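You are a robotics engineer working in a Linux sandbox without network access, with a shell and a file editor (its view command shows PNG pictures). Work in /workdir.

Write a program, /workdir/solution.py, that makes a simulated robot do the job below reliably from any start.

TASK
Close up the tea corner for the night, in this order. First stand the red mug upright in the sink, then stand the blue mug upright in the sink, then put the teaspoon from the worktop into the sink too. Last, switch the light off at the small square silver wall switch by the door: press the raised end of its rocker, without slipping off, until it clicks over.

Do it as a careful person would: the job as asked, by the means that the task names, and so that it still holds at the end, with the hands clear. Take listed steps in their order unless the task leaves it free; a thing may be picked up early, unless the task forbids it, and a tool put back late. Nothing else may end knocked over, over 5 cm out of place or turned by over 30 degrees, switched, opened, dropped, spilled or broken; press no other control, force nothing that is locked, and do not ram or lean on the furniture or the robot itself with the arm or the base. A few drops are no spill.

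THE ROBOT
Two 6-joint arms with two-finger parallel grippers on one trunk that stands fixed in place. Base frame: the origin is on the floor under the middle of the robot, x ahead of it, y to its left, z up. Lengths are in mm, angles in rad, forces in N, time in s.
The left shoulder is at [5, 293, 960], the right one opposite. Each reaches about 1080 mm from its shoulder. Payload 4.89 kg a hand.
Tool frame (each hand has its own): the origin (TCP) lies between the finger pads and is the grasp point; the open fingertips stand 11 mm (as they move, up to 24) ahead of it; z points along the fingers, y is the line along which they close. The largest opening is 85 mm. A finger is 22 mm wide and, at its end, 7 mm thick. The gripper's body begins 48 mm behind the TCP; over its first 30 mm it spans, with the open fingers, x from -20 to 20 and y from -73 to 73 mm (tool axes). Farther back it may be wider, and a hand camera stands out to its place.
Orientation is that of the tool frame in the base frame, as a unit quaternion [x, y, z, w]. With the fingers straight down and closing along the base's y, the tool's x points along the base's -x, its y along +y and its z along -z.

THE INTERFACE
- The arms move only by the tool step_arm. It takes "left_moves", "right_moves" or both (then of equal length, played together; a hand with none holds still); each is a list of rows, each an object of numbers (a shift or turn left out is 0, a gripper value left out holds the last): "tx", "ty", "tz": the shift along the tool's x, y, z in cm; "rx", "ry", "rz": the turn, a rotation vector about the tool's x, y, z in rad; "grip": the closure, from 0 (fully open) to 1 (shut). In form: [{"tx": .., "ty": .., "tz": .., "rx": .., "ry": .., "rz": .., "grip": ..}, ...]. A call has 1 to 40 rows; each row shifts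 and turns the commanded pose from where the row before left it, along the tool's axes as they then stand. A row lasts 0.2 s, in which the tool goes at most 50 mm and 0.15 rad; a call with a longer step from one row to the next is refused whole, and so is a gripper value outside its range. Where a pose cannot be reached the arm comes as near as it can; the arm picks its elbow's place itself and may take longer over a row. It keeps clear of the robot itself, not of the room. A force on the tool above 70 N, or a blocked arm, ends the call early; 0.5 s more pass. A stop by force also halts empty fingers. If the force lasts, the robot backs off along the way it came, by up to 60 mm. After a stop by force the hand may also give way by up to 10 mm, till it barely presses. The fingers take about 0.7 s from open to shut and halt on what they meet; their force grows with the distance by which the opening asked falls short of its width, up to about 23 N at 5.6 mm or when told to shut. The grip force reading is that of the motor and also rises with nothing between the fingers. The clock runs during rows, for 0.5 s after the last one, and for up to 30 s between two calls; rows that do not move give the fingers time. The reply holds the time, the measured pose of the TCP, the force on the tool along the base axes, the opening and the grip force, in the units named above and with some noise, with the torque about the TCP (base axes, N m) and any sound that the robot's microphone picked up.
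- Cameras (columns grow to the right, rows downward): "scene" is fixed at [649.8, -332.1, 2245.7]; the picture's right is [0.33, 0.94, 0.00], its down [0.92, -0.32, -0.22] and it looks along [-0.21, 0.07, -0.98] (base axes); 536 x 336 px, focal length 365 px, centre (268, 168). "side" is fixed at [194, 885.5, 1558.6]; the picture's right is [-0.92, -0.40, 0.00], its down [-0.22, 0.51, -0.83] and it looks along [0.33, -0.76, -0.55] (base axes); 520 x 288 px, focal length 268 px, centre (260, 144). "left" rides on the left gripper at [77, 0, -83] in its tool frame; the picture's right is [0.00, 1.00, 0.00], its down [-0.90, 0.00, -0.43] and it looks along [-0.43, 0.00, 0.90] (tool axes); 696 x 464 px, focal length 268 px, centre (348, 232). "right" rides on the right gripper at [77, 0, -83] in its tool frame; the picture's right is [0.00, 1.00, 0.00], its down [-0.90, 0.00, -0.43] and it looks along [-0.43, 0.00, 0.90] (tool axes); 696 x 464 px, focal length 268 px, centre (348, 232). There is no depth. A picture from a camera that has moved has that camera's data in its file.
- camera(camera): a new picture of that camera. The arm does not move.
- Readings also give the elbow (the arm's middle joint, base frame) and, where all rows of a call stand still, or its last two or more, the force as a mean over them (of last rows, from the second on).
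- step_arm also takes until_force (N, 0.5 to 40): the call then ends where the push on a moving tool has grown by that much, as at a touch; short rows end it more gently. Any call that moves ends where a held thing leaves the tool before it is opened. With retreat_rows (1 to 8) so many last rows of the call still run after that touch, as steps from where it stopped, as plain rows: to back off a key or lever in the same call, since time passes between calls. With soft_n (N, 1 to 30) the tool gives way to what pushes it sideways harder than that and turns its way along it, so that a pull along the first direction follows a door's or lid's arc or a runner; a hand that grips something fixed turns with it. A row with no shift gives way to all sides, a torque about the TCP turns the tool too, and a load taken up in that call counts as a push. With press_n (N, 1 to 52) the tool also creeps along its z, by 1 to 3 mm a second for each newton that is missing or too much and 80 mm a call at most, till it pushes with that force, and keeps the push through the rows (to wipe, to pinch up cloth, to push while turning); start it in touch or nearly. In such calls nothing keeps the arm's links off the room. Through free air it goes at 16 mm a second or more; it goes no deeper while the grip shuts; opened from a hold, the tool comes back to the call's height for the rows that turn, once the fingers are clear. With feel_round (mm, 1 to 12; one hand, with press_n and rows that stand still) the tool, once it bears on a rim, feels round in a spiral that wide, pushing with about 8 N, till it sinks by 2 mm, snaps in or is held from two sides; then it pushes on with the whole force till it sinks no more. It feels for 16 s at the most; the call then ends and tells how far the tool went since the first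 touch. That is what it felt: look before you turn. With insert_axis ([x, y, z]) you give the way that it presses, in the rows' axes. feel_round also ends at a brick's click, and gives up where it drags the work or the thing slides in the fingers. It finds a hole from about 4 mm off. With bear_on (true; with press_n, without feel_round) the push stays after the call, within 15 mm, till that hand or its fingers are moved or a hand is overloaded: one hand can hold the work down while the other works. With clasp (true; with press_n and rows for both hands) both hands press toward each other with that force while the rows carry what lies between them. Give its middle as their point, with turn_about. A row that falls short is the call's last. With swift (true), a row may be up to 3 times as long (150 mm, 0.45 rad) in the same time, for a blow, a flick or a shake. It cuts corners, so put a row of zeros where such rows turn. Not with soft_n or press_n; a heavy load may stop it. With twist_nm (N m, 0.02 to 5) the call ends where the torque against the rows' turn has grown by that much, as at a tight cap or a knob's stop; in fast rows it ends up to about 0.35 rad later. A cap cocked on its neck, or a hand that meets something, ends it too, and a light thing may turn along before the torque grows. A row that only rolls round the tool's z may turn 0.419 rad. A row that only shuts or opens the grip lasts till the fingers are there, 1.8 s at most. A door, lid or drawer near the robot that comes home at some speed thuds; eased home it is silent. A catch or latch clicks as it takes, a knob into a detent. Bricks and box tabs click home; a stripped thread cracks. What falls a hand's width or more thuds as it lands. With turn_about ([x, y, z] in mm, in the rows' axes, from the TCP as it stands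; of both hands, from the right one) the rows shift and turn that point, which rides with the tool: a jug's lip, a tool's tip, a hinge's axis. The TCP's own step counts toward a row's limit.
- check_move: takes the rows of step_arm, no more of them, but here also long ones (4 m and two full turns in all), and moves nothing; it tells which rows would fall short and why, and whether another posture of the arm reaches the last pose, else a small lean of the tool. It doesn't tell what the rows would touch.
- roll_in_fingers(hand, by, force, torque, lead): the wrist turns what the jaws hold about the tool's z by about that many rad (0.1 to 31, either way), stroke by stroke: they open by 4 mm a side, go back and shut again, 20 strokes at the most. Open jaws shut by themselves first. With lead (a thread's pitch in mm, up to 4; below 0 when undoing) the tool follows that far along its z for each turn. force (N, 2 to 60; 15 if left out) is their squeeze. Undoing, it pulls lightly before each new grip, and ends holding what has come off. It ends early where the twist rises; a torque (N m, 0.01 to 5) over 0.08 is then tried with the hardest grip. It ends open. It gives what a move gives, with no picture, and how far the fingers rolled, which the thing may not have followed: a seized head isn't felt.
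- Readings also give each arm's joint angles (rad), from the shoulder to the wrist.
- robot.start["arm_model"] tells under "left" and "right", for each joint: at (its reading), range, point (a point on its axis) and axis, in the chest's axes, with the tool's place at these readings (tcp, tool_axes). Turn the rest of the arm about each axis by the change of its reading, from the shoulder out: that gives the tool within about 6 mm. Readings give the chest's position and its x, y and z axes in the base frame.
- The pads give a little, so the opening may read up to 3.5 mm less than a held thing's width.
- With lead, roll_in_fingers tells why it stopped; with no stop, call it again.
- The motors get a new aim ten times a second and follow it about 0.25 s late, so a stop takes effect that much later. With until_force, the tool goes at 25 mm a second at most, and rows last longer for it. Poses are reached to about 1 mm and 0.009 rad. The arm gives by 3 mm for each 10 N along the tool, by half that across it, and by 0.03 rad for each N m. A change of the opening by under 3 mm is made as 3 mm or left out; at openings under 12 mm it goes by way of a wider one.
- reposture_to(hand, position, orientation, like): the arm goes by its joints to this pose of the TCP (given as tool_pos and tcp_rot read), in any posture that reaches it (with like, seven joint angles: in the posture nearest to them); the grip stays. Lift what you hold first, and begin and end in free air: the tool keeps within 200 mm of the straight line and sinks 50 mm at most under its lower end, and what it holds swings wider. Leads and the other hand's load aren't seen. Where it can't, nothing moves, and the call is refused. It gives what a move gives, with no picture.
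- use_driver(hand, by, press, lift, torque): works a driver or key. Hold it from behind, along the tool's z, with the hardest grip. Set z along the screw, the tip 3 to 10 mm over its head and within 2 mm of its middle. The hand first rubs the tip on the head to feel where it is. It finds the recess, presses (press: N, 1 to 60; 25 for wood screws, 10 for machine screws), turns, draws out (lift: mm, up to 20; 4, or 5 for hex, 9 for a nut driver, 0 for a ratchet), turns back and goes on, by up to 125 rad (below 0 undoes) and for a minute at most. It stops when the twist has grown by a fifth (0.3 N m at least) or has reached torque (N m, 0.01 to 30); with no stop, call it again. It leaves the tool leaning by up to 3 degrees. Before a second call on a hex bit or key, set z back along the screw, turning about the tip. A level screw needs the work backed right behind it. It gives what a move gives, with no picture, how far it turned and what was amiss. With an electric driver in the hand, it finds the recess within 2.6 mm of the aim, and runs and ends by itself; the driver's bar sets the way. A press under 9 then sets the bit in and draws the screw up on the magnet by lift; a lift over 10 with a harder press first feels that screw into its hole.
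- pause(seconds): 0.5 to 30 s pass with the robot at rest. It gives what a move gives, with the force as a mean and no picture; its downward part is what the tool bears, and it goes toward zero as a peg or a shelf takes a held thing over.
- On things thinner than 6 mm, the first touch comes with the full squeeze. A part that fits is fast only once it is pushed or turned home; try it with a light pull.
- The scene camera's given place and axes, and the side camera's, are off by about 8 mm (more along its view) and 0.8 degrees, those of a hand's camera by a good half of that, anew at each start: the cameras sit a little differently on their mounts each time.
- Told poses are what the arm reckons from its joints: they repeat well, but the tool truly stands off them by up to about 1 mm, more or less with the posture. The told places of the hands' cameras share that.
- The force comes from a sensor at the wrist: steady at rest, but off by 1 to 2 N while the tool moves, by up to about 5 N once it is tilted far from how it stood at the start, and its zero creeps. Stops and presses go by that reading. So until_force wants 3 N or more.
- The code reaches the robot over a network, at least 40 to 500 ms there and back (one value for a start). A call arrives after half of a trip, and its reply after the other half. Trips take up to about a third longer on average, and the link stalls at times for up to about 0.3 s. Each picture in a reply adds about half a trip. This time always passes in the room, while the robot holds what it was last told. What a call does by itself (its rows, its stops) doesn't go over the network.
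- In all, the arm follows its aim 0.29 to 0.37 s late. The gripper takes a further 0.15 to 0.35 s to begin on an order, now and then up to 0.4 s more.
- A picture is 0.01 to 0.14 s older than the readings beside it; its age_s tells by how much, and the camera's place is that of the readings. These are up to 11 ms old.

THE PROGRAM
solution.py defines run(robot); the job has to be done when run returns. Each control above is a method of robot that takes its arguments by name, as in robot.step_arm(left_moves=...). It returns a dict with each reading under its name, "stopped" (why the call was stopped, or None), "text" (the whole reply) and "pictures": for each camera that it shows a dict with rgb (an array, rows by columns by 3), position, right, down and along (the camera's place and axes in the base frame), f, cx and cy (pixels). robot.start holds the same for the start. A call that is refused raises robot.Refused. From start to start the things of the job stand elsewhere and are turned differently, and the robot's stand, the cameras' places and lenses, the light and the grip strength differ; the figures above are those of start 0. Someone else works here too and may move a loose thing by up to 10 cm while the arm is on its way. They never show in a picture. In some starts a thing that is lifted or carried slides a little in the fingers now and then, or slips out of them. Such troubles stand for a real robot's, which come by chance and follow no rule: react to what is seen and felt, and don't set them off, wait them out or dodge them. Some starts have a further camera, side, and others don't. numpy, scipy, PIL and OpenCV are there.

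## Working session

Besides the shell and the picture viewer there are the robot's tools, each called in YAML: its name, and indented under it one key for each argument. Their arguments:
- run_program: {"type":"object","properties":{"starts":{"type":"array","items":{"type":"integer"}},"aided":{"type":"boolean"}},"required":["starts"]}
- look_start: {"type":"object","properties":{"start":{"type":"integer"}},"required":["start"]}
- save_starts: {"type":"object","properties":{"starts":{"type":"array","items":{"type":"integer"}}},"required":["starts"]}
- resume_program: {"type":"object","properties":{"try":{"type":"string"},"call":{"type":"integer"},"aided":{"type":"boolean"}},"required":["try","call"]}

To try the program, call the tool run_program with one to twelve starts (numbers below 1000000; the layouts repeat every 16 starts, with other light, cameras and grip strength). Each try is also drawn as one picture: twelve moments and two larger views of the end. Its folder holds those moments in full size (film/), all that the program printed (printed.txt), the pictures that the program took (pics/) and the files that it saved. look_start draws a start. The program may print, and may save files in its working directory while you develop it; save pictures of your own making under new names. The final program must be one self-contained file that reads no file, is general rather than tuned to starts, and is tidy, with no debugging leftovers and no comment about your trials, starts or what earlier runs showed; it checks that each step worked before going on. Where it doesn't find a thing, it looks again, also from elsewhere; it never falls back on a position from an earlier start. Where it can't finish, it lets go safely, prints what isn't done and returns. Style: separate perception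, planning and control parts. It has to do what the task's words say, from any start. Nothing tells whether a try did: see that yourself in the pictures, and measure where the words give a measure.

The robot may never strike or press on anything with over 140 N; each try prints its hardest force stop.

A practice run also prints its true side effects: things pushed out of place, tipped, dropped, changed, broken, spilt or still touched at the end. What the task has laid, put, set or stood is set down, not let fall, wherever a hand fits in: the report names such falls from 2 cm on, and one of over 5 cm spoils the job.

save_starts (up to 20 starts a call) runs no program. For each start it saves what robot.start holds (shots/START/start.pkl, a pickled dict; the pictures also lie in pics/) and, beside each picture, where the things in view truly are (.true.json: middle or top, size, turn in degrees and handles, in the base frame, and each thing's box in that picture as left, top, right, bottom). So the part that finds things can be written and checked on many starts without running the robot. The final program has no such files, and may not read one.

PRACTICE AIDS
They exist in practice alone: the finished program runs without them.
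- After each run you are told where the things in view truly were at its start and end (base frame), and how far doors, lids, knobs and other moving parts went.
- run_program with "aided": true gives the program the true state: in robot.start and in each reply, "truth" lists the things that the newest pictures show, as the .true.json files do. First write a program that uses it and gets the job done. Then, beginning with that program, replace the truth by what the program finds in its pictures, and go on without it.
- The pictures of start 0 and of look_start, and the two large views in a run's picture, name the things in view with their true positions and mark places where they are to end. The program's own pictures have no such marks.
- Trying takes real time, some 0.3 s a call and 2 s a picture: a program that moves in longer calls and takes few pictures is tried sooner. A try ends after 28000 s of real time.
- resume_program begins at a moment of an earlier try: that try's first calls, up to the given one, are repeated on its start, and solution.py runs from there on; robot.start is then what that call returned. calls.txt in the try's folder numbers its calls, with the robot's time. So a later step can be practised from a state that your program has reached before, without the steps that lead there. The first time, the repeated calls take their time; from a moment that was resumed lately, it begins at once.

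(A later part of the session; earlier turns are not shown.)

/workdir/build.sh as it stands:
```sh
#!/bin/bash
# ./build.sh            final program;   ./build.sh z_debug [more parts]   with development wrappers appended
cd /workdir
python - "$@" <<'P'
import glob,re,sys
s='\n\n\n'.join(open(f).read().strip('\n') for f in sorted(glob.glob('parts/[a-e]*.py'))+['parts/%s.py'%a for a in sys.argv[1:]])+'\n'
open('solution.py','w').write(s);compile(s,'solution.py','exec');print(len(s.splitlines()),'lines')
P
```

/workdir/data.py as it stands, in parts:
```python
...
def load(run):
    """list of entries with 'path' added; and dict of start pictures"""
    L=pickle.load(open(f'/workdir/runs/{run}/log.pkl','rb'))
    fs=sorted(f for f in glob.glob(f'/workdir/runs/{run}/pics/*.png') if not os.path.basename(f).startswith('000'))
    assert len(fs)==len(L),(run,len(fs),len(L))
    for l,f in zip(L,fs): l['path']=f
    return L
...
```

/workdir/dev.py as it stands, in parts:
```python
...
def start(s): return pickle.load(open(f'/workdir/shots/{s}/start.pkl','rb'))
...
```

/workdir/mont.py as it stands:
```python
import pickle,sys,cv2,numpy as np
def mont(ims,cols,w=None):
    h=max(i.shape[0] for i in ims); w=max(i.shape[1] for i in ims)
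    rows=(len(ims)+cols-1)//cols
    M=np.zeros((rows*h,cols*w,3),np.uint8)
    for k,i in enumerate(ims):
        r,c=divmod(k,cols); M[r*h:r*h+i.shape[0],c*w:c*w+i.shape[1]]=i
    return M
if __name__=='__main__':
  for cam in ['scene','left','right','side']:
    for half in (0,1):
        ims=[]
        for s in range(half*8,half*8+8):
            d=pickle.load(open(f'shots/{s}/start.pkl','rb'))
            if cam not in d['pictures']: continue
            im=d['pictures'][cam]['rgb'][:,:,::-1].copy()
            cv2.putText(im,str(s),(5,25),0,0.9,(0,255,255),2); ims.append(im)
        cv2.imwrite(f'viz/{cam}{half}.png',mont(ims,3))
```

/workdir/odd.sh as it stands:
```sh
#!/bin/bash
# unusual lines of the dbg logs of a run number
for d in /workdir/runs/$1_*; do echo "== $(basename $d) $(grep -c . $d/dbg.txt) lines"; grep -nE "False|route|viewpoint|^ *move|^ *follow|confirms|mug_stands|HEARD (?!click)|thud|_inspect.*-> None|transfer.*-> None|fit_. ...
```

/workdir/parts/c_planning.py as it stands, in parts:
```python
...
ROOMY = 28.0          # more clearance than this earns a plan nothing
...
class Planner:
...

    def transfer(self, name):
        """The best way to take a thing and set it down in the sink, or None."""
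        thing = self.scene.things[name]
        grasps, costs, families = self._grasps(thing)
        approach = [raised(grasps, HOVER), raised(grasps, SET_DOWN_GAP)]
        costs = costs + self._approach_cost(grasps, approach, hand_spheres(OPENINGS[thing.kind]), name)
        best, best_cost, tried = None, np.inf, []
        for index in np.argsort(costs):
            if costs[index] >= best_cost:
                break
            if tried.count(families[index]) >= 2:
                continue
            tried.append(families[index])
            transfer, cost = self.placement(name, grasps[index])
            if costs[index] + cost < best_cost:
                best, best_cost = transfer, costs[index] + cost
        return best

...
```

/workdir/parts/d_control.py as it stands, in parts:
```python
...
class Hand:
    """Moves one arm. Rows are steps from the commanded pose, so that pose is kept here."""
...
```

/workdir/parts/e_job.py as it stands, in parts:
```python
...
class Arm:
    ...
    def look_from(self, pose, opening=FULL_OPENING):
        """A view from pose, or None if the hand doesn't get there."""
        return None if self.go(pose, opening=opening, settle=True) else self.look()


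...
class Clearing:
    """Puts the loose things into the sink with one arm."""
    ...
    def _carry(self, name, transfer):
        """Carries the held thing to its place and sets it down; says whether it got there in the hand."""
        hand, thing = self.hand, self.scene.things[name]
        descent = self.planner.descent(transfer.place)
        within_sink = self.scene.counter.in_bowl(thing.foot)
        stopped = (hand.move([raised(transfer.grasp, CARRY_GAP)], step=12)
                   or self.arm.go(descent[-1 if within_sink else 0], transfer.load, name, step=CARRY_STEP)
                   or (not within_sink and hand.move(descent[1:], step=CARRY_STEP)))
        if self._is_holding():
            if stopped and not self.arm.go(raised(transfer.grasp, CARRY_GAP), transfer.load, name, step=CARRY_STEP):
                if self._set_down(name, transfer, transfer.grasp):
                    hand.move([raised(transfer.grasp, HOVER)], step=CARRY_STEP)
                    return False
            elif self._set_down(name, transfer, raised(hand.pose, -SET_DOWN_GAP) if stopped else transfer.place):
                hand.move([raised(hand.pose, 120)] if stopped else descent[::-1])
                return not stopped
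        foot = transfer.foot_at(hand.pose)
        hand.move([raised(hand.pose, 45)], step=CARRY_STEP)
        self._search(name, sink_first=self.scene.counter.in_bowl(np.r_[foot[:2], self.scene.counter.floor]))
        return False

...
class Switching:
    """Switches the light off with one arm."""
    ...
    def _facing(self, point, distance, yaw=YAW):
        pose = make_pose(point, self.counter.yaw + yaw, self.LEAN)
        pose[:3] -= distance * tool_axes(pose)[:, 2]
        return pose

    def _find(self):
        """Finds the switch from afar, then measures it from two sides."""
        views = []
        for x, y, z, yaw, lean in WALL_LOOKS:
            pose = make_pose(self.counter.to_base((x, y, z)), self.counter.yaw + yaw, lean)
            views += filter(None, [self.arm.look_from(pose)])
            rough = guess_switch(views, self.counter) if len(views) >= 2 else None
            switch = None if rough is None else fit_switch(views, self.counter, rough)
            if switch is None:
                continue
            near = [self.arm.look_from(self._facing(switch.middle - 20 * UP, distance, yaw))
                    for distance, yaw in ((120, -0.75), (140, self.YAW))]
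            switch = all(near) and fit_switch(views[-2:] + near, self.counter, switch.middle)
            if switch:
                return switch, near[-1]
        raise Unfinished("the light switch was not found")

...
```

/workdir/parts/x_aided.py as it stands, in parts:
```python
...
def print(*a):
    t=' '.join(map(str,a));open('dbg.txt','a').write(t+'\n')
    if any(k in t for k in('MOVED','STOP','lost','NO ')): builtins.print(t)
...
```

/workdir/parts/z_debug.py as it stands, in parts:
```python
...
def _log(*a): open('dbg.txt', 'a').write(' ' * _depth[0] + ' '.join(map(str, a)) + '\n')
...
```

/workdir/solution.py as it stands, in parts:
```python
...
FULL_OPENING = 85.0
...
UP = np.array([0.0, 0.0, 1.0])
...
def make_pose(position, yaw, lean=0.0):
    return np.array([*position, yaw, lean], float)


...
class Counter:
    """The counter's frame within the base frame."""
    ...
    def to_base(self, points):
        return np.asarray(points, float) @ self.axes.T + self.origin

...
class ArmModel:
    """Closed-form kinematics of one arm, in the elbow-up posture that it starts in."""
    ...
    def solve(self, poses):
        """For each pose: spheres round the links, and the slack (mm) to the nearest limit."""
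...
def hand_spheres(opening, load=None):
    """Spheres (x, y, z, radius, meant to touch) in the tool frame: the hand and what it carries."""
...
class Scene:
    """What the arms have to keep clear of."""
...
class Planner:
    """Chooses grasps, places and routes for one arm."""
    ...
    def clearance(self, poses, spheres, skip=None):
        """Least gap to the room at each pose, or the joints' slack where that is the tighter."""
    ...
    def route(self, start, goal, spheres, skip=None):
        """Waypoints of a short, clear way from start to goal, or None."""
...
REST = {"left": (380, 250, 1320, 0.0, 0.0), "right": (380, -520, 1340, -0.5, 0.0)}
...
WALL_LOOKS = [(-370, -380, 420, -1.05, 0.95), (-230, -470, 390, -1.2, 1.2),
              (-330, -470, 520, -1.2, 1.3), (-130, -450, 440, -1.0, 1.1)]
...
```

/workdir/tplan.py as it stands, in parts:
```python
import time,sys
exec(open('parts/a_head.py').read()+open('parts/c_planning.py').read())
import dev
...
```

```bash
cd /workdir; sed -i 's/HEARD (?!click)|/HEARD [^c]|/' odd.sh; cat lib.py dev.py; cat > t.py <<'E'
import pickle,numpy as np
src=open('solution.py').read().split('# ---- development logging')[0]
import sys,types; m=types.ModuleType('sol'); sys.modules['sol']=m; exec(src,m.__dict__); globals().update(m.__dict__)
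st=pickle.load(open('shots/0/start.pkl','rb'))
arm=ArmModel(st,'right')
for x in (711,761,811):
  for y in (-105,-155,-205):
    c=Counter(np.array([x,y,910.]),0.); p=Planner(arm,Scene(c))
    poses=np.array([make_pose(c.to_base(l[:3]),l[3],l[4]) for l in WALL_LOOKS])
    print(x,y,np.round(p.clearance(poses,hand_spheres(85))),np.round(arm.solve(poses)[2]),[p.route(np.array(REST['right'],float),q,hand_spheres(85)) is not None for q in poses])
E
python t.py
```

```text
import glob,pickle,time,sys,os
exec(''.join(open(f).read() for f in sorted(glob.glob('/workdir/parts/[abc]*.py'))))
import dev,data
np.set_printoptions(precision=2,suppress=True,linewidth=170)
def fake_start(run,side):
    p=data.startpics(run)[side];v=View(p);Ac=np.array([[0,1,0],[-.9026,0,-.4305],[-.4305,0,.9026]]).T
    A=v.axes@Ac.T;return {'pictures':{side:p},side+'_tcp_rot':Rotation.from_matrix(A).as_quat(),side+'_tool_pos':v.position-A@[77,0,-83]}
def camera(run,side):
    st=fake_start(run,side);c=HandCamera(st,side);f=f'/workdir/cache/{run}_{side}.npy'
    if os.path.exists(f): c.error=np.load(f);c._calibrated=True;c._open_pictures=[0]*3;return c
    l=[l for l in data.load(run) if l['side']==side][0]
    ok=c.calibrate([st['pictures'][side],dev.loadpic(l['path'])]);assert ok,(run,side);np.save(f,c.error);return c
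def views(run,side='left',tags=None):
    c=camera(run,side)
    for l in data.load(run):
        if l['side']==side and(tags is None or any(l['tag'].startswith(t) for t in tags)): yield l,c.view(dev.loadpic(l['path']),l['opening'])
def things(l):
    T=l['truth'];ms=[t for t in T if t['name']=='mug'];o={}
    for n,t in zip(['red','blue'] if len(ms)==2 else ['?'],ms):
        a=np.radians(t['yaw']);o[n]=Thing('mug',np.r_[t['centre'][:2],t['foot_top_z'][0]]-19*heading(a),a)
    for t in T:
        if t['name']=='teaspoon':o['spoon']=Thing('spoon',np.r_[t['centre'][:2],t['foot_top_z'][0]],np.radians(t['yaw']))
    return o
def u8(v): return np.clip(v.rgb,0,255).astype(np.uint8)
def dots(im,v,P,col=(0,255,0),k=1):
    for u in v.project(P).reshape(-1,2):
        if abs(u).max()<3000: cv2.circle(im,tuple(np.round((u+.5)*k-.5).astype(int).tolist()),1,col,-1)
    return im
def counter_of(run):
    f=f'/workdir/cache/{run}_counter.npy'
    if not os.path.exists(f):
        V=list(views(run,tags=['A','sink']));P=data.startpics(run);sv=[camera(run,s).view(P[s],85) for s in('left','right')]
        c=fit_counter([v for l,v in V[:2]],fit_counter(sv,guess_counter(sv+[View(P['scene'])])));np.save(f,np.r_[c.origin,c.yaw])
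    q=np.load(f);return Counter(q[:3],q[3])
import pickle,json,glob,os,numpy as np,cv2
from mont import mont
def start(s): return pickle.load(open(f'/workdir/shots/{s}/start.pkl','rb'))
def truth(s): return json.load(open(f'/workdir/shots/{s}/pics/000_scene.true.json'))['things']
def loadpic(path):
    p=json.load(open(path[:-4]+'.json')); p['rgb']=cv2.imread(path)[:,:,::-1].copy()
    for k in('position','right','down','along'): p[k]=np.array(p[k],float)
    return p
def Rc(p): return np.stack([p['right'],p['down'],p['along']],1)
def proj(p,X):
    c=(np.asarray(X,float)-p['position'])@Rc(p)
    return np.stack([p['cx']+p['f']*c[...,0]/c[...,2],p['cy']+p['f']*c[...,1]/c[...,2]],-1)
def ray(p,u,v):
    d=Rc(p)@np.array([(u-p['cx'])/p['f'],(v-p['cy'])/p['f'],1]); return d/np.linalg.norm(d)
def onz(p,u,v,z):
    d=ray(p,u,v); return p['position']+d*(z-p['position'][2])/d[2]
def tri(obs):
    A=np.zeros((3,3));b=np.zeros(3)
    for o,d in obs:
        M=np.eye(3)-np.outer(d,d);A+=M;b+=M@o
    X=np.linalg.solve(A,b)
    return X,[round(float(np.linalg.norm(np.cross(X-o,d))),1) for o,d in obs]
def ortho(p,z,x0,x1,y0,y1,res=1.0):
    xs=np.arange(x0,x1,res);ys=np.arange(y0,y1,res)
    X,Y=np.meshgrid(xs,ys,indexing='ij')
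    uv=proj(p,np.stack([X,Y,np.full_like(X,z)],-1)).astype(np.float32)-0.5
    return cv2.remap(p['rgb'],uv[...,0],uv[...,1],cv2.INTER_CUBIC)
def save(n,rgb): cv2.imwrite(f'/workdir/viz/{n}.png',np.ascontiguousarray(rgb[:,:,::-1]))
711 -105 [ 45. -18. -11.  47.] [ 19. -18. -11.  21.] [True, False, False, True]
711 -155 [70. 21. 68. 89.] [32.  8. 31. 41.] [True, True, True, True]
711 -205 [ 56.  72. 145. 129.] [25. 33. 70. 62.] [True, True, True, True]
761 -105 [ 35. -23. -22.  39.] [ 14. -23. -22.  16.] [True, False, False, True]
761 -155 [100.  -1.  28.  75.] [47. -1. 11. 35.] [True, False, True, True]
761 -205 [169.  47.  92. 112.] [82. 21. 43. 53.] [True, True, True, True]
811 -105 [ 29. -27. -30.  32.] [ 11. -27. -30.  13.] [True, False, False, True]
811 -155 [79. -8. -2. 65.] [37. -8. -2. 30.] [True, False, False, True]
811 -205 [134.  28.  57.  98.] [64. 11. 25. 46.] [True, True, True, True]
```

```bash
cd /workdir; for d in runs/010_*; do echo $d; grep -E "_take|_set_down" $d/dbg.txt | sed -E 's/ -> (True|False) \| \[ *[-0-9.]+ +[-0-9.]+ +([0-9.]+) *\] o([0-9.]+).*/ \1 z\2 o\3/' | tr '\n' ';' | sed 's/_take/T/g; s/_set_down/S/g; s/True//g; s/  */ /g'; echo; done; cat runs/010_start36/calls.txt | head -50 | cut -c1-150
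```

```text
runs/010_start34
T red z993.9 o7.1; S red z824.1 o31.6;T blue z994.6 o5.3; S blue z826. o31.9;T spoon z935.7 o7.1; S spoon z765.7 o20.1;
runs/010_start35
T red z994.2 o6.8; S red z824.3 o32.5;T blue z994.6 o6.0; S blue z825.5 o32.0;T spoon z935.8 o7.2; S spoon z765.6 o20.0;
runs/010_start36
T red z993.9 o8.0; S red z824.5 o32.5;T blue z994.2 o6.6; S blue z824.3 o31.8;T spoon False z996.3 o28.0;T spoon z935.8 o7.7; S spoon z765.8 o19.9;
runs/010_start37
T red z993.8 o7.1; S red z824. o31.5;T blue z995.8 o8.5; S blue z825.7 o31.5;T spoon z935.7 o8.1; S spoon z765.7 o19.6;
runs/010_start38
T red z993.8 o8.0; S red z823.6 o32.3;T blue z995.8 o6.4; S blue z827.6 o32.0;T spoon z936.1 o7.0; S spoon z765.7 o19.8;
runs/010_start39
T red z993.7 o6.7; S red z823.8 o32.3;T blue z995.1 o5.2; S blue z827.2 o31.9;T spoon z937.5 o7.1; S spoon z767.4 o19.9;
runs/010_start40
T red z993.9 o5.6; S red z825.1 o31.9;T blue z993.9 o5.6; S blue z825.1 o31.9;T spoon z936. o7.1; S spoon z765.6 o20.1;
runs/010_start41
T red z994. o6.8; S red z824.5 o32.4;T blue z994.8 o6.5; S blue z826.1 o32.0;T spoon z935.3 o7.6; S spoon z765.6 o20.0;
1 3.4 s step_arm
2 7.0 s step_arm
3 7.2 s camera
4 10.1 s step_arm
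5 10.2 s camera
6 14.4 s step_arm
7 14.6 s camera
8 20.7 s step_arm
9 20.9 s camera
10 23.8 s step_arm
11 24.0 s camera
12 25.2 s step_arm
13 28.3 s step_arm
14 29.9 s step_arm
15 31.1 s pause
16 31.3 s camera
17 32.8 s step_arm
18 39.4 s step_arm
19 42.1 s step_arm
20 43.3 s pause
21 46.6 s step_arm
22 47.7 s pause
23 49.1 s step_arm
24 51.4 s step_arm
25 54.4 s step_arm
26 54.6 s camera
27 58.4 s step_arm
28 59.7 s step_arm
29 59.9 s camera
30 64.7 s step_arm
31 64.9 s camera
32 66.1 s step_arm
33 69.2 s step_arm
34 71.0 s step_arm
35 72.2 s pause
36 72.4 s camera
37 73.8 s step_arm
38 77.0 s step_arm
39 79.7 s step_arm
40 80.9 s pause
41 84.1 s step_arm
42 85.3 s pause
43 87.3 s step_arm
44 89.7 s step_arm
45 91.8 s step_arm
46 92.0 s camera
47 96.4 s step_arm
48 96.6 s camera
49 99.2 s step_arm
50 99.4 s camera
```

```bash
cd /workdir; python - <<'E'
import re
p='parts/c_planning.py'; s=open(p).read()
s=s.replace('''    def transfer(self, name):
        """The best way''','''    def eased(self, pose):
        """The pose, turned no further than it takes for the open hand to be clear there, or None."""
        turns = np.array(sorted(np.arange(-0.5, 0.51, 0.05), key=abs))
        poses = pose + np.outer(turns, (0, 0, 0, 1, 0))
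        clear = poses[self.clearance(poses, hand_spheres(FULL_OPENING)) >= ROOMY]
        return clear[0] if len(clear) else None

    def transfer(self, name):
        """The best way''')
open(p,'w').write(s)
p='parts/e_job.py'; s=open(p).read()
s=s.replace("views += filter(None, [self.arm.look_from(pose)])","views += filter(None, [self.arm.look_from(self.arm.planner.eased(pose))])")
open(p,'w').write(s)
E
./build.sh z_debug; cat > t.py <<'E'
import pickle,numpy as np
src=open('solution.py').read().split('# ---- development logging')[0]
import sys,types; m=types.ModuleType('sol'); sys.modules['sol']=m; exec(src,m.__dict__); globals().update(m.__dict__)
st=pickle.load(open('shots/0/start.pkl','rb'))
arm=ArmModel(st,'right')
class A: pass
for x in (711,761,811):
  for y in (-55,-105,-155,-205):
    c=Counter(np.array([x,y,910.]),0.); p=Planner(arm,Scene(c))
    poses=[p.eased(make_pose(c.to_base(l[:3]),l[3],l[4])) for l in WALL_LOOKS]
    a=A();a.hand=None;a.planner=p;s=Switching(a);mid=c.to_base((-201,-731,333))
    near=np.array([s._facing(mid-20*UP,d,yw) for d,yw in ((120,-.75),(140,-1.2),(20,-1.2))])
    print(x,y,[None if q is None else round(q[3],2) for q in poses],np.round(arm.solve(near)[2]))
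E
python t.py
```

```text
1480 lines
711 -55 [np.float64(-0.9), np.float64(-0.95), np.float64(-0.95), np.float64(-0.9)] [60. 26. 63.]
711 -105 [np.float64(-1.05), np.float64(-1.05), np.float64(-1.1), np.float64(-1.0)] [79. 53. 81.]
711 -155 [np.float64(-1.05), np.float64(-1.15), np.float64(-1.2), np.float64(-1.0)] [86. 76. 97.]
711 -205 [np.float64(-1.05), np.float64(-1.2), np.float64(-1.2), np.float64(-1.0)] [ 78.  95. 111.]
761 -55 [np.float64(-0.9), np.float64(-0.95), np.float64(-0.95), np.float64(-0.9)] [89. 13. 48.]
761 -105 [np.float64(-1.05), np.float64(-1.05), np.float64(-1.05), np.float64(-1.0)] [108.  36.  65.]
761 -155 [np.float64(-1.05), np.float64(-1.1), np.float64(-1.2), np.float64(-1.0)] [116.  57.  81.]
761 -205 [np.float64(-1.05), np.float64(-1.2), np.float64(-1.2), np.float64(-1.0)] [106.  76.  94.]
811 -55 [np.float64(-0.9), np.float64(-0.9), np.float64(-0.9), np.float64(-0.9)] [122.   3.  35.]
811 -105 [np.float64(-1.05), np.float64(-1.0), np.float64(-1.05), np.float64(-1.0)] [140.  23.  52.]
811 -155 [np.float64(-1.05), np.float64(-1.1), np.float64(-1.15), np.float64(-1.0)] [142.  43.  67.]
811 -205 [np.float64(-1.05), np.float64(-1.2), np.float64(-1.2), np.float64(-1.0)] [129.  60.  80.]
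```

run_program:
  starts: [42,43,44,45,46,47,48,49,50,51,52,53]

```text
start 42: the program ran to its end; ended at 150 s after 87 calls; force stops 0; side effects: none; picture: runs/011_start42/film.png
truly, at the start (base frame, mm): mug middle [672.0, 178.0, 957.0], turned -6.0 degrees; sink bowl inside top [811.0, -155.0, 740.0], turned -90.0 degrees; mug middle [931.0, 183.0, 957.0], turned -143.0 degrees; teaspoon middle [659.0, 290.0, 917.0], turned 1.0 degrees; door light switch rocker middle [610.0, -886.0, 1243.0], turned to 7.0 degrees (shut -7.0, open 7.0)
truly, at the end (base frame, mm): mug middle [716.0, -270.0, 787.0], turned -117.0 degrees; sink bowl inside top [811.0, -155.0, 740.0], turned -90.0 degrees; mug middle [716.0, -138.0, 787.0], turned 120.0 degrees; teaspoon middle [798.0, -33.0, 747.0], turned 0.0 degrees; door light switch rocker middle [610.0, -886.0, 1243.0], turned to -7.0 degrees (shut -7.0, open 7.0)
truly, parts that move: door light switch rocker turns from -7 (shut) to 7 (open) degrees: 7 at the start, -7 to 7 on the way, -7 at the end; kettle lid turns from 0 (shut) to 82 (open) degrees: -0 at the start, -0 to -0 on the way, -0 at the end; kettle switch turns from 0 (shut) to 14 (open) degrees: 0 at the start, 0 to 0 on the way, 0 at the end; tap spout turns from 0 (shut) to 60 (open) degrees: 0 at the start, 0 to 0 on the way, 0 at the end; tap lever turns from 0 (shut) to 40 (open) degrees: 0 at the start, 0 to 0 on the way, 0 at the end; top tea counter drawer slides from 0 (shut) to 475 (open) mm: 0 at the start, 0 to 0 on the way, 0 at the end; second tea counter drawer slides from 0 (shut) to 475 (open) mm: 0 at the start, 0 to 0 on the way, 0 at the end; right tea counter sink cupboard door turns from 0 (shut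) to 94 (open) degrees: 0 at the start, 0 to 0 on the way, 0 at the end
Both mugs stand in the sink, the teaspoon lies in it, and the light is off.

start 43: the program ran to its end; ended at 154 s after 87 calls; force stops 0; side effects: none; picture: runs/011_start43/film.png
truly, at the start (base frame, mm): mug middle [649.0, 154.0, 957.0], turned -179.0 degrees; sink bowl inside top [761.0, -155.0, 740.0], turned -90.0 degrees; mug middle [825.0, 171.0, 957.0], turned 76.0 degrees; teaspoon middle [524.0, 490.0, 917.0], turned 8.0 degrees; door light switch rocker middle [560.0, -886.0, 1243.0], turned to 7.0 degrees (shut -7.0, open 7.0)
truly, at the end (base frame, mm): mug middle [688.0, -267.0, 787.0], turned -121.0 degrees; sink bowl inside top [761.0, -155.0, 740.0], turned -90.0 degrees; mug middle [692.0, -139.0, 787.0], turned -28.0 degrees; teaspoon middle [773.0, -30.0, 747.0], turned 0.0 degrees; door light switch rocker middle [560.0, -886.0, 1243.0], turned to -7.0 degrees (shut -7.0, open 7.0)
truly, parts that move: door light switch rocker turns from -7 (shut) to 7 (open) degrees: 7 at the start, -7 to 7 on the way, -7 at the end; kettle lid turns from 0 (shut) to 82 (open) degrees: -0 at the start, -0 to -0 on the way, -0 at the end; kettle switch turns from 0 (shut) to 14 (open) degrees: 0 at the start, 0 to 0 on the way, 0 at the end; tap spout turns from 0 (shut) to 60 (open) degrees: 0 at the start, 0 to 0 on the way, 0 at the end; tap lever turns from 0 (shut) to 40 (open) degrees: 0 at the start, 0 to 0 on the way, 0 at the end; top tea counter drawer slides from 0 (shut) to 475 (open) mm: 0 at the start, 0 to 0 on the way, 0 at the end; second tea counter drawer slides from 0 (shut) to 475 (open) mm: 0 at the start, 0 to 0 on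 the way, 0 at the end; left tea counter sink cupboard door turns from 0 (shut) to 94 (open) degrees: 0 at the start, 0 to 0 on the way, 0 at the end
Both mugs stand in the sink, the teaspoon lies in it, and the light is off.

start 44: the program ran to its end; ended at 171 s after 89 calls; force stops 0; side effects: none; picture: runs/011_start44/film.png
truly, at the start (base frame, mm): mug middle [542.0, 128.0, 957.0], turned -55.0 degrees; sink bowl inside top [811.0, -205.0, 740.0], turned -90.0 degrees; mug middle [885.0, 173.0, 957.0], turned 164.0 degrees; teaspoon middle [646.0, 464.0, 917.0], turned 156.0 degrees; door light switch rocker middle [610.0, -936.0, 1243.0], turned to 7.0 degrees (shut -7.0, open 7.0)
truly, at the end (base frame, mm): mug middle [712.0, -296.0, 787.0], turned -132.0 degrees; sink bowl inside top [811.0, -205.0, 740.0], turned -90.0 degrees; mug middle [788.0, -114.0, 787.0], turned 148.0 degrees; teaspoon middle [702.0, -180.0, 747.0], turned -120.0 degrees; door light switch rocker middle [610.0, -936.0, 1243.0], turned to -7.0 degrees (shut -7.0, open 7.0)
truly, parts that move: door light switch rocker turns from -7 (shut) to 7 (open) degrees: 7 at the start, -7 to 7 on the way, -7 at the end; kettle lid turns from 0 (shut) to 82 (open) degrees: -0 at the start, -0 to -0 on the way, -0 at the end; kettle switch turns from 0 (shut) to 14 (open) degrees: 0 at the start, 0 to 0 on the way, 0 at the end; tap spout turns from 0 (shut) to 60 (open) degrees: 0 at the start, 0 to 0 on the way, 0 at the end; tap lever turns from 0 (shut) to 40 (open) degrees: 0 at the start, 0 to 0 on the way, 0 at the end; top tea counter drawer slides from 0 (shut) to 475 (open) mm: 0 at the start, 0 to 0 on the way, 0 at the end; second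 tea counter drawer slides from 0 (shut) to 475 (open) mm: 0 at the start, 0 to 0 on the way, 0 at the end; left tea counter sink cupboard door turns from 0 (shut) to 94 (open) degrees: 0 at the start, 0 to 0 on the way, 0 at the end
Both mugs stand in the sink, the teaspoon lies in it, and the light is off.

start 45: the program ran to its end; ended at 153 s after 87 calls; force stops 0; side effects: none; picture: runs/011_start45/film.png
truly, at the start (base frame, mm): mug middle [533.0, 264.0, 957.0], turned 88.0 degrees; sink bowl inside top [761.0, -155.0, 740.0], turned -90.0 degrees; mug middle [759.0, 190.0, 957.0], turned 4.0 degrees; teaspoon middle [518.0, 395.0, 917.0], turned 173.0 degrees; door light switch rocker middle [560.0, -886.0, 1243.0], turned to 7.0 degrees (shut -7.0, open 7.0)
truly, at the end (base frame, mm): mug middle [690.0, -258.0, 787.0], turned -22.0 degrees; sink bowl inside top [761.0, -155.0, 740.0], turned -90.0 degrees; mug middle [687.0, -141.0, 787.0], turned -41.0 degrees; teaspoon middle [752.0, -30.0, 747.0], turned 160.0 degrees; door light switch rocker middle [560.0, -886.0, 1243.0], turned to -7.0 degrees (shut -7.0, open 7.0)
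truly, parts that move: door light switch rocker turns from -7 (shut) to 7 (open) degrees: 7 at the start, -7 to 7 on the way, -7 at the end; kettle lid turns from 0 (shut) to 82 (open) degrees: -0 at the start, -0 to -0 on the way, -0 at the end; kettle switch turns from 0 (shut) to 14 (open) degrees: 0 at the start, 0 to 0 on the way, 0 at the end; tap spout turns from 0 (shut) to 60 (open) degrees: 0 at the start, 0 to 0 on the way, 0 at the end; tap lever turns from 0 (shut) to 40 (open) degrees: 0 at the start, 0 to 0 on the way, 0 at the end; top tea counter drawer slides from 0 (shut) to 475 (open) mm: 0 at the start, 0 to 0 on the way, 0 at the end; second tea counter drawer slides from 0 (shut) to 475 (open) mm: 0 at the start, 0 to 0 on the way, 0 at the end; right tea counter sink cupboard door turns from 0 (shut) to 94 (open) degrees: 0 at the start, 0 to 0 on the way, 0 at the end
Both mugs stand in the sink, the teaspoon lies in it, and the light is off.

start 46: the program ran to its end; ended at 158 s after 88 calls; force stops 0; side effects: none; picture: runs/011_start46/film.png
truly, at the start (base frame, mm): mug middle [552.0, 127.0, 957.0], turned 74.0 degrees; sink bowl inside top [761.0, -205.0, 740.0], turned -90.0 degrees; mug middle [751.0, 117.0, 957.0], turned 99.0 degrees; teaspoon middle [614.0, 391.0, 917.0], turned -24.0 degrees; door light switch rocker middle [560.0, -936.0, 1243.0], turned to 7.0 degrees (shut -7.0, open 7.0)
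truly, at the end (base frame, mm): mug middle [671.0, -288.0, 787.0], turned -22.0 degrees; sink bowl inside top [761.0, -205.0, 740.0], turned -90.0 degrees; mug middle [669.0, -171.0, 787.0], turned 30.0 degrees; teaspoon middle [789.0, -81.0, 747.0], turned 0.0 degrees; door light switch rocker middle [560.0, -936.0, 1243.0], turned to -7.0 degrees (shut -7.0, open 7.0)
truly, parts that move: door light switch rocker turns from -7 (shut) to 7 (open) degrees: 7 at the start, -7 to 7 on the way, -7 at the end; kettle lid turns from 0 (shut) to 82 (open) degrees: -0 at the start, -0 to -0 on the way, -0 at the end; kettle switch turns from 0 (shut) to 14 (open) degrees: 0 at the start, 0 to 0 on the way, 0 at the end; tap spout turns from 0 (shut) to 60 (open) degrees: 0 at the start, 0 to 0 on the way, 0 at the end; tap lever turns from 0 (shut) to 40 (open) degrees: 0 at the start, 0 to 0 on the way, 0 at the end; top tea counter drawer slides from 0 (shut) to 475 (open) mm: 0 at the start, 0 to 0 on the way, 0 at the end; right tea counter sink cupboard door turns from 0 (shut) to 94 (open) degrees: 0 at the start, 0 to 0 on the way, 0 at the end; second tea counter drawer slides from 0 (shut) to 475 (open) mm: 0 at the start, 0 to 0 on the way, 0 at the end
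Both mugs stand in the sink, the teaspoon lies in it, and the light is off.

start 47: the program ran to its end; ended at 182 s after 87 calls; force stops 0; side effects: none; picture: runs/011_start47/film.png
truly, at the start (base frame, mm): mug middle [587.0, 179.0, 957.0], turned -113.0 degrees; sink bowl inside top [761.0, -155.0, 740.0], turned -90.0 degrees; mug middle [894.0, 180.0, 957.0], turned -170.0 degrees; teaspoon middle [688.0, 247.0, 917.0], turned 89.0 degrees; door light switch rocker middle [560.0, -886.0, 1243.0], turned to 7.0 degrees (shut -7.0, open 7.0)
truly, at the end (base frame, mm): mug middle [682.0, -265.0, 787.0], turned -127.0 degrees; sink bowl inside top [761.0, -155.0, 740.0], turned -90.0 degrees; mug middle [683.0, -144.0, 787.0], turned -128.0 degrees; teaspoon middle [748.0, -31.0, 747.0], turned 180.0 degrees; door light switch rocker middle [560.0, -886.0, 1243.0], turned to -7.0 degrees (shut -7.0, open 7.0)
truly, parts that move: door light switch rocker turns from -7 (shut) to 7 (open) degrees: 7 at the start, -7 to 7 on the way, -7 at the end; kettle lid turns from 0 (shut) to 82 (open) degrees: -0 at the start, -0 to -0 on the way, -0 at the end; kettle switch turns from 0 (shut) to 14 (open) degrees: 0 at the start, 0 to 0 on the way, 0 at the end; tap spout turns from 0 (shut) to 60 (open) degrees: 0 at the start, 0 to 0 on the way, 0 at the end; tap lever turns from 0 (shut) to 40 (open) degrees: 0 at the start, 0 to 0 on the way, 0 at the end; top tea counter drawer slides from 0 (shut) to 475 (open) mm: 0 at the start, 0 to 0 on the way, 0 at the end; second tea counter drawer slides from 0 (shut) to 475 (open) mm: 0 at the start, 0 to 0 on the way, 0 at the end; left tea counter sink cupboard door turns from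 0 (shut) to 94 (open) degrees: 0 at the start, 0 to 0 on the way, 0 at the end
Both mugs stand in the sink, the teaspoon lies in it, and the light is off.

start 48: the program ran to its end; ended at 198 s after 88 calls; force stops 0; side effects: none; picture: runs/011_start48/film.png
truly, at the start (base frame, mm): mug middle [478.0, 242.0, 957.0], turned 35.0 degrees; sink bowl inside top [711.0, -105.0, 740.0], turned -90.0 degrees; mug middle [685.0, 287.0, 957.0], turned 160.0 degrees; teaspoon middle [493.0, 508.0, 917.0], turned 78.0 degrees; door light switch rocker middle [510.0, -836.0, 1243.0], turned to 7.0 degrees (shut -7.0, open 7.0)
truly, at the end (base frame, mm): mug middle [641.0, -201.0, 787.0], turned -9.0 degrees; sink bowl inside top [711.0, -105.0, 740.0], turned -90.0 degrees; mug middle [610.0, -71.0, 787.0], turned 142.0 degrees; teaspoon middle [724.0, 22.0, 747.0], turned 0.0 degrees; door light switch rocker middle [510.0, -836.0, 1243.0], turned to -7.0 degrees (shut -7.0, open 7.0)
truly, parts that move: door light switch rocker turns from -7 (shut) to 7 (open) degrees: 7 at the start, -7 to 7 on the way, -7 at the end; kettle lid turns from 0 (shut) to 82 (open) degrees: -0 at the start, -0 to -0 on the way, -0 at the end; kettle switch turns from 0 (shut) to 14 (open) degrees: 0 at the start, 0 to 0 on the way, 0 at the end; tap spout turns from 0 (shut) to 60 (open) degrees: 0 at the start, 0 to 0 on the way, 0 at the end; tap lever turns from 0 (shut) to 40 (open) degrees: 0 at the start, 0 to 0 on the way, 0 at the end; top tea counter drawer slides from 0 (shut) to 475 (open) mm: 0 at the start, 0 to 0 on the way, 0 at the end; right tea counter sink cupboard door turns from 0 (shut) to 94 (open) degrees: 0 at the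 start, 0 to 0 on the way, 0 at the end; second tea counter drawer slides from 0 (shut) to 475 (open) mm: 0 at the start, 0 to 0 on the way, 0 at the end
Both mugs stand in the sink, the teaspoon lies in it, and the light is off.

start 49: the program ran to its end; ended at 171 s after 93 calls; force stops 0; side effects: none; picture: runs/011_start49/film.png
truly, at the start (base frame, mm): mug middle [559.0, 218.0, 957.0], turned -147.0 degrees; sink bowl inside top [811.0, -155.0, 740.0], turned -90.0 degrees; mug middle [794.0, 159.0, 957.0], turned -95.0 degrees; teaspoon middle [657.0, 459.0, 917.0], turned 145.0 degrees; door light switch rocker middle [610.0, -886.0, 1243.0], turned to 7.0 degrees (shut -7.0, open 7.0)
truly, at the end (base frame, mm): mug middle [731.0, -244.0, 787.0], turned -141.0 degrees; sink bowl inside top [811.0, -155.0, 740.0], turned -90.0 degrees; mug middle [710.0, -143.0, 787.0], turned -130.0 degrees; teaspoon middle [799.0, -29.0, 747.0], turned 159.0 degrees; door light switch rocker middle [610.0, -886.0, 1243.0], turned to -7.0 degrees (shut -7.0, open 7.0)
truly, parts that move: door light switch rocker turns from -7 (shut) to 7 (open) degrees: 7 at the start, -7 to 7 on the way, -7 at the end; kettle lid turns from 0 (shut) to 82 (open) degrees: -0 at the start, -0 to -0 on the way, -0 at the end; kettle switch turns from 0 (shut) to 14 (open) degrees: 0 at the start, 0 to 0 on the way, 0 at the end; tap spout turns from 0 (shut) to 60 (open) degrees: 0 at the start, 0 to 0 on the way, 0 at the end; tap lever turns from 0 (shut) to 40 (open) degrees: 0 at the start, 0 to 0 on the way, 0 at the end; top tea counter drawer slides from 0 (shut) to 475 (open) mm: 0 at the start, 0 to 0 on the way, 0 at the end; second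 tea counter drawer slides from 0 (shut) to 475 (open) mm: 0 at the start, 0 to 0 on the way, 0 at the end; third tea counter drawer slides from 0 (shut) to 475 (open) mm: 0 at the start, 0 to 0 on the way, 0 at the end
Both mugs stand in the sink, the teaspoon lies in it, and the light is off.

start 50: the program ran to its end; ended at 161 s after 94 calls; force stops 0; side effects: none; picture: runs/011_start50/film.png
truly, at the start (base frame, mm): mug middle [479.0, 129.0, 957.0], turned 34.0 degrees; sink bowl inside top [711.0, -205.0, 740.0], turned -90.0 degrees; mug middle [726.0, 143.0, 957.0], turned 112.0 degrees; teaspoon middle [490.0, 355.0, 917.0], turned -18.0 degrees; door light switch rocker middle [510.0, -936.0, 1243.0], turned to 7.0 degrees (shut -7.0, open 7.0)
truly, at the end (base frame, mm): mug middle [640.0, -310.0, 787.0], turned -26.0 degrees; sink bowl inside top [711.0, -205.0, 740.0], turned -90.0 degrees; mug middle [610.0, -171.0, 787.0], turned 141.0 degrees; teaspoon middle [720.0, -80.0, 747.0], turned 0.0 degrees; door light switch rocker middle [510.0, -936.0, 1243.0], turned to -7.0 degrees (shut -7.0, open 7.0)
truly, parts that move: door light switch rocker turns from -7 (shut) to 7 (open) degrees: 7 at the start, -7 to 7 on the way, -7 at the end; kettle lid turns from 0 (shut) to 82 (open) degrees: -0 at the start, -0 to -0 on the way, -0 at the end; kettle switch turns from 0 (shut) to 14 (open) degrees: 0 at the start, 0 to 0 on the way, 0 at the end; tap spout turns from 0 (shut) to 60 (open) degrees: 0 at the start, 0 to 0 on the way, 0 at the end; tap lever turns from 0 (shut) to 40 (open) degrees: 0 at the start, 0 to 0 on the way, 0 at the end; top tea counter drawer slides from 0 (shut) to 475 (open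) mm: 0 at the start, 0 to 0 on the way, 0 at the end; second tea counter drawer slides from 0 (shut) to 475 (open) mm: 0 at the start, 0 to 0 on the way, 0 at the end; right tea counter sink cupboard door turns from 0 (shut) to 94 (open) degrees: 0 at the start, 0 to 0 on the way, 0 at the end
Both mugs stand in the sink, the teaspoon lies in it, and the light is off.

start 51: the program ran to its end; ended at 149 s after 87 calls; force stops 0; side effects: none; picture: runs/011_start51/film.png
truly, at the start (base frame, mm): mug middle [546.0, 135.0, 957.0], turned -126.0 degrees; sink bowl inside top [711.0, -205.0, 740.0], turned -90.0 degrees; mug middle [720.0, 169.0, 957.0], turned 62.0 degrees; teaspoon middle [420.0, 243.0, 917.0], turned -96.0 degrees; door light switch rocker middle [510.0, -936.0, 1243.0], turned to 7.0 degrees (shut -7.0, open 7.0)
truly, at the end (base frame, mm): mug middle [633.0, -318.0, 787.0], turned -123.0 degrees; sink bowl inside top [711.0, -205.0, 740.0], turned -90.0 degrees; mug middle [638.0, -192.0, 787.0], turned -27.0 degrees; teaspoon middle [696.0, -84.0, 747.0], turned -1.0 degrees; door light switch rocker middle [510.0, -936.0, 1243.0], turned to -7.0 degrees (shut -7.0, open 7.0)
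truly, parts that move: door light switch rocker turns from -7 (shut) to 7 (open) degrees: 7 at the start, -7 to 7 on the way, -7 at the end; kettle lid turns from 0 (shut) to 82 (open) degrees: -0 at the start, -0 to -0 on the way, -0 at the end; kettle switch turns from 0 (shut) to 14 (open) degrees: 0 at the start, 0 to 0 on the way, 0 at the end; tap spout turns from 0 (shut) to 60 (open) degrees: 0 at the start, 0 to 0 on the way, 0 at the end; tap lever turns from 0 (shut) to 40 (open) degrees: 0 at the start, 0 to 0 on the way, 0 at the end; top tea counter drawer slides from 0 (shut) to 475 (open) mm: 0 at the start, 0 to 0 on the way, 0 at the end; second tea counter drawer slides from 0 (shut) to 475 (open) mm: 0 at the start, 0 to 0 on the way, 0 at the end; left tea counter sink cupboard door turns from 0 (shut) to 94 (open) degrees: 0 at the start, 0 to 0 on the way, 0 at the end
Both mugs stand in the sink, the teaspoon lies in it, and the light is off.

start 52: the program ran to its end; ended at 172 s after 91 calls; force stops 0; side effects: none; picture: runs/011_start52/film.png
truly, at the start (base frame, mm): mug middle [517.0, 363.0, 957.0], turned 164.0 degrees; sink bowl inside top [761.0, -205.0, 740.0], turned -90.0 degrees; mug middle [879.0, 123.0, 957.0], turned 103.0 degrees; teaspoon middle [498.0, 89.0, 917.0], turned 68.0 degrees; door light switch rocker middle [560.0, -936.0, 1243.0], turned to 7.0 degrees (shut -7.0, open 7.0)
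truly, at the end (base frame, mm): mug middle [671.0, -304.0, 787.0], turned 94.0 degrees; sink bowl inside top [761.0, -205.0, 740.0], turned -90.0 degrees; mug middle [688.0, -191.0, 787.0], turned -31.0 degrees; teaspoon middle [774.0, -80.0, 747.0], turned 0.0 degrees; door light switch rocker middle [560.0, -936.0, 1243.0], turned to -7.0 degrees (shut -7.0, open 7.0)
truly, parts that move: door light switch rocker turns from -7 (shut) to 7 (open) degrees: 7 at the start, -7 to 7 on the way, -7 at the end; kettle lid turns from 0 (shut) to 82 (open) degrees: -0 at the start, -0 to -0 on the way, -0 at the end; kettle switch turns from 0 (shut) to 14 (open) degrees: 0 at the start, 0 to 0 on the way, 0 at the end; tap spout turns from 0 (shut) to 60 (open) degrees: 0 at the start, 0 to 0 on the way, 0 at the end; tap lever turns from 0 (shut) to 40 (open) degrees: 0 at the start, 0 to 0 on the way, 0 at the end; top tea counter drawer slides from 0 (shut) to 475 (open) mm: 0 at the start, 0 to 0 on the way, 0 at the end; second tea counter drawer slides from 0 (shut) to 475 (open) mm: 0 at the start, 0 to 0 on the way, 0 at the end; right tea counter sink cupboard door turns from 0 (shut) to 94 (open) degrees: 0 at the start, 0 to 0 on the way, 0 at the end
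Both mugs stand in the sink, the teaspoon lies in it, and the light is off.

start 53: the program ran to its end; ended at 166 s after 88 calls; force stops 0; side effects: none; picture: runs/011_start53/film.png
truly, at the start (base frame, mm): mug middle [547.0, 215.0, 957.0], turned 76.0 degrees; sink bowl inside top [811.0, -155.0, 740.0], turned -90.0 degrees; mug middle [942.0, 176.0, 957.0], turned 73.0 degrees; teaspoon middle [549.0, 388.0, 917.0], turned 156.0 degrees; door light switch rocker middle [610.0, -886.0, 1243.0], turned to 7.0 degrees (shut -7.0, open 7.0)
truly, at the end (base frame, mm): mug middle [718.0, -239.0, 787.0], turned -25.0 degrees; sink bowl inside top [811.0, -155.0, 740.0], turned -90.0 degrees; mug middle [740.0, -139.0, 787.0], turned -24.0 degrees; teaspoon middle [799.0, -30.0, 747.0], turned 160.0 degrees; door light switch rocker middle [610.0, -886.0, 1243.0], turned to -7.0 degrees (shut -7.0, open 7.0)
truly, parts that move: door light switch rocker turns from -7 (shut) to 7 (open) degrees: 7 at the start, -7 to 7 on the way, -7 at the end; kettle lid turns from 0 (shut) to 82 (open) degrees: -0 at the start, -0 to -0 on the way, -0 at the end; kettle switch turns from 0 (shut) to 14 (open) degrees: 0 at the start, 0 to 0 on the way, 0 at the end; tap spout turns from 0 (shut) to 60 (open) degrees: 0 at the start, 0 to 0 on the way, 0 at the end; tap lever turns from 0 (shut) to 40 (open) degrees: 0 at the start, 0 to 0 on the way, 0 at the end; top tea counter drawer slides from 0 (shut) to 475 (open) mm: 0 at the start, 0 to 0 on the way, 0 at the end; right tea counter sink cupboard door turns from 0 (shut) to 94 (open) degrees: 0 at the start, 0 to 0 on the way, 0 at the end; second tea counter drawer slides from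 0 (shut) to 475 (open) mm: 0 at the start, 0 to 0 on the way, 0 at the end
Both mugs stand in the sink, the teaspoon lies in it, and the light is off.
```

```bash
cd /workdir; ./odd.sh 011
```

```text
== 011_start42 59 lines
== 011_start43 59 lines
== 011_start44 58 lines
== 011_start45 59 lines
== 011_start46 59 lines
== 011_start47 58 lines
== 011_start48 58 lines
== 011_start49 65 lines
11:_reach red -> False | [ 604.6  246.8 1053.1] o40.0 f[0.8 0.3 0.2]
== 011_start50 65 lines
10:_reach red -> False | [ 462.9  156.1 1053.5] o40.5 f[-0.1 -0.2  0.1]
== 011_start51 59 lines
== 011_start52 64 lines
38:_reach spoon -> False | [491.3  74.  994.4] o28.1 f[0.  0.6 0.6]
== 011_start53 59 lines
```

```bash
cd /workdir
cat > parts/z_sim.py <<'E'
# ---- development only: lets a carried thing go on the way, to practise the recovery ----
import json as _json, os as _os, fcntl as _fcntl
def _next_case():
    with open('/workdir/cache/cases.json', 'r+') as f:
        _fcntl.flock(f, _fcntl.LOCK_EX); cases = _json.load(f); f.seek(0); f.truncate(); _json.dump(cases[1:], f)
    return cases[0] if cases else None
_sim = dict(case=None, name=None, call=0, on=False, got=False)
_carry0 = Clearing._carry
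def _carry1(self, name, *a):
    if not _sim['got']: _sim.update(case=_next_case(), got=True)
    _sim.update(on=bool(_sim['case']) and _sim['case'][0] == name, call=0)
    return _carry0(self, name, *a)
Clearing._carry = _carry1
_send0 = Hand._send
def _send1(self, rows, **o):
    if _sim['on']:
        _sim['call'] += 1
        if _sim['call'] == _sim['case'][1]:
            k = min(len(rows) - 1, int(len(rows) * _sim['case'][2])); _log('SIM drop', _sim['case'], k, len(rows))
            _sim.update(on=False, case=None)
            rows = [dict(r) for r in rows[:k + 1]]; rows[k]['grip'] = 1 - 14 / 85
            _send0(self, rows); _send0(self, [{'grip': 1.0}]); _log('SIM at', self.position, self.opening)
            return 'the held thing left the tool'
    return _send0(self, rows, **o)
Hand._send = _send1
E
./build.sh z_debug z_sim; echo '[["red",1,0.9],["red",2,0.3],["blue",2,0.5],["spoon",2,0.2],["spoon",2,0.6],["blue",2,0.99]]' > cache/cases.json
```

```text
1507 lines
```

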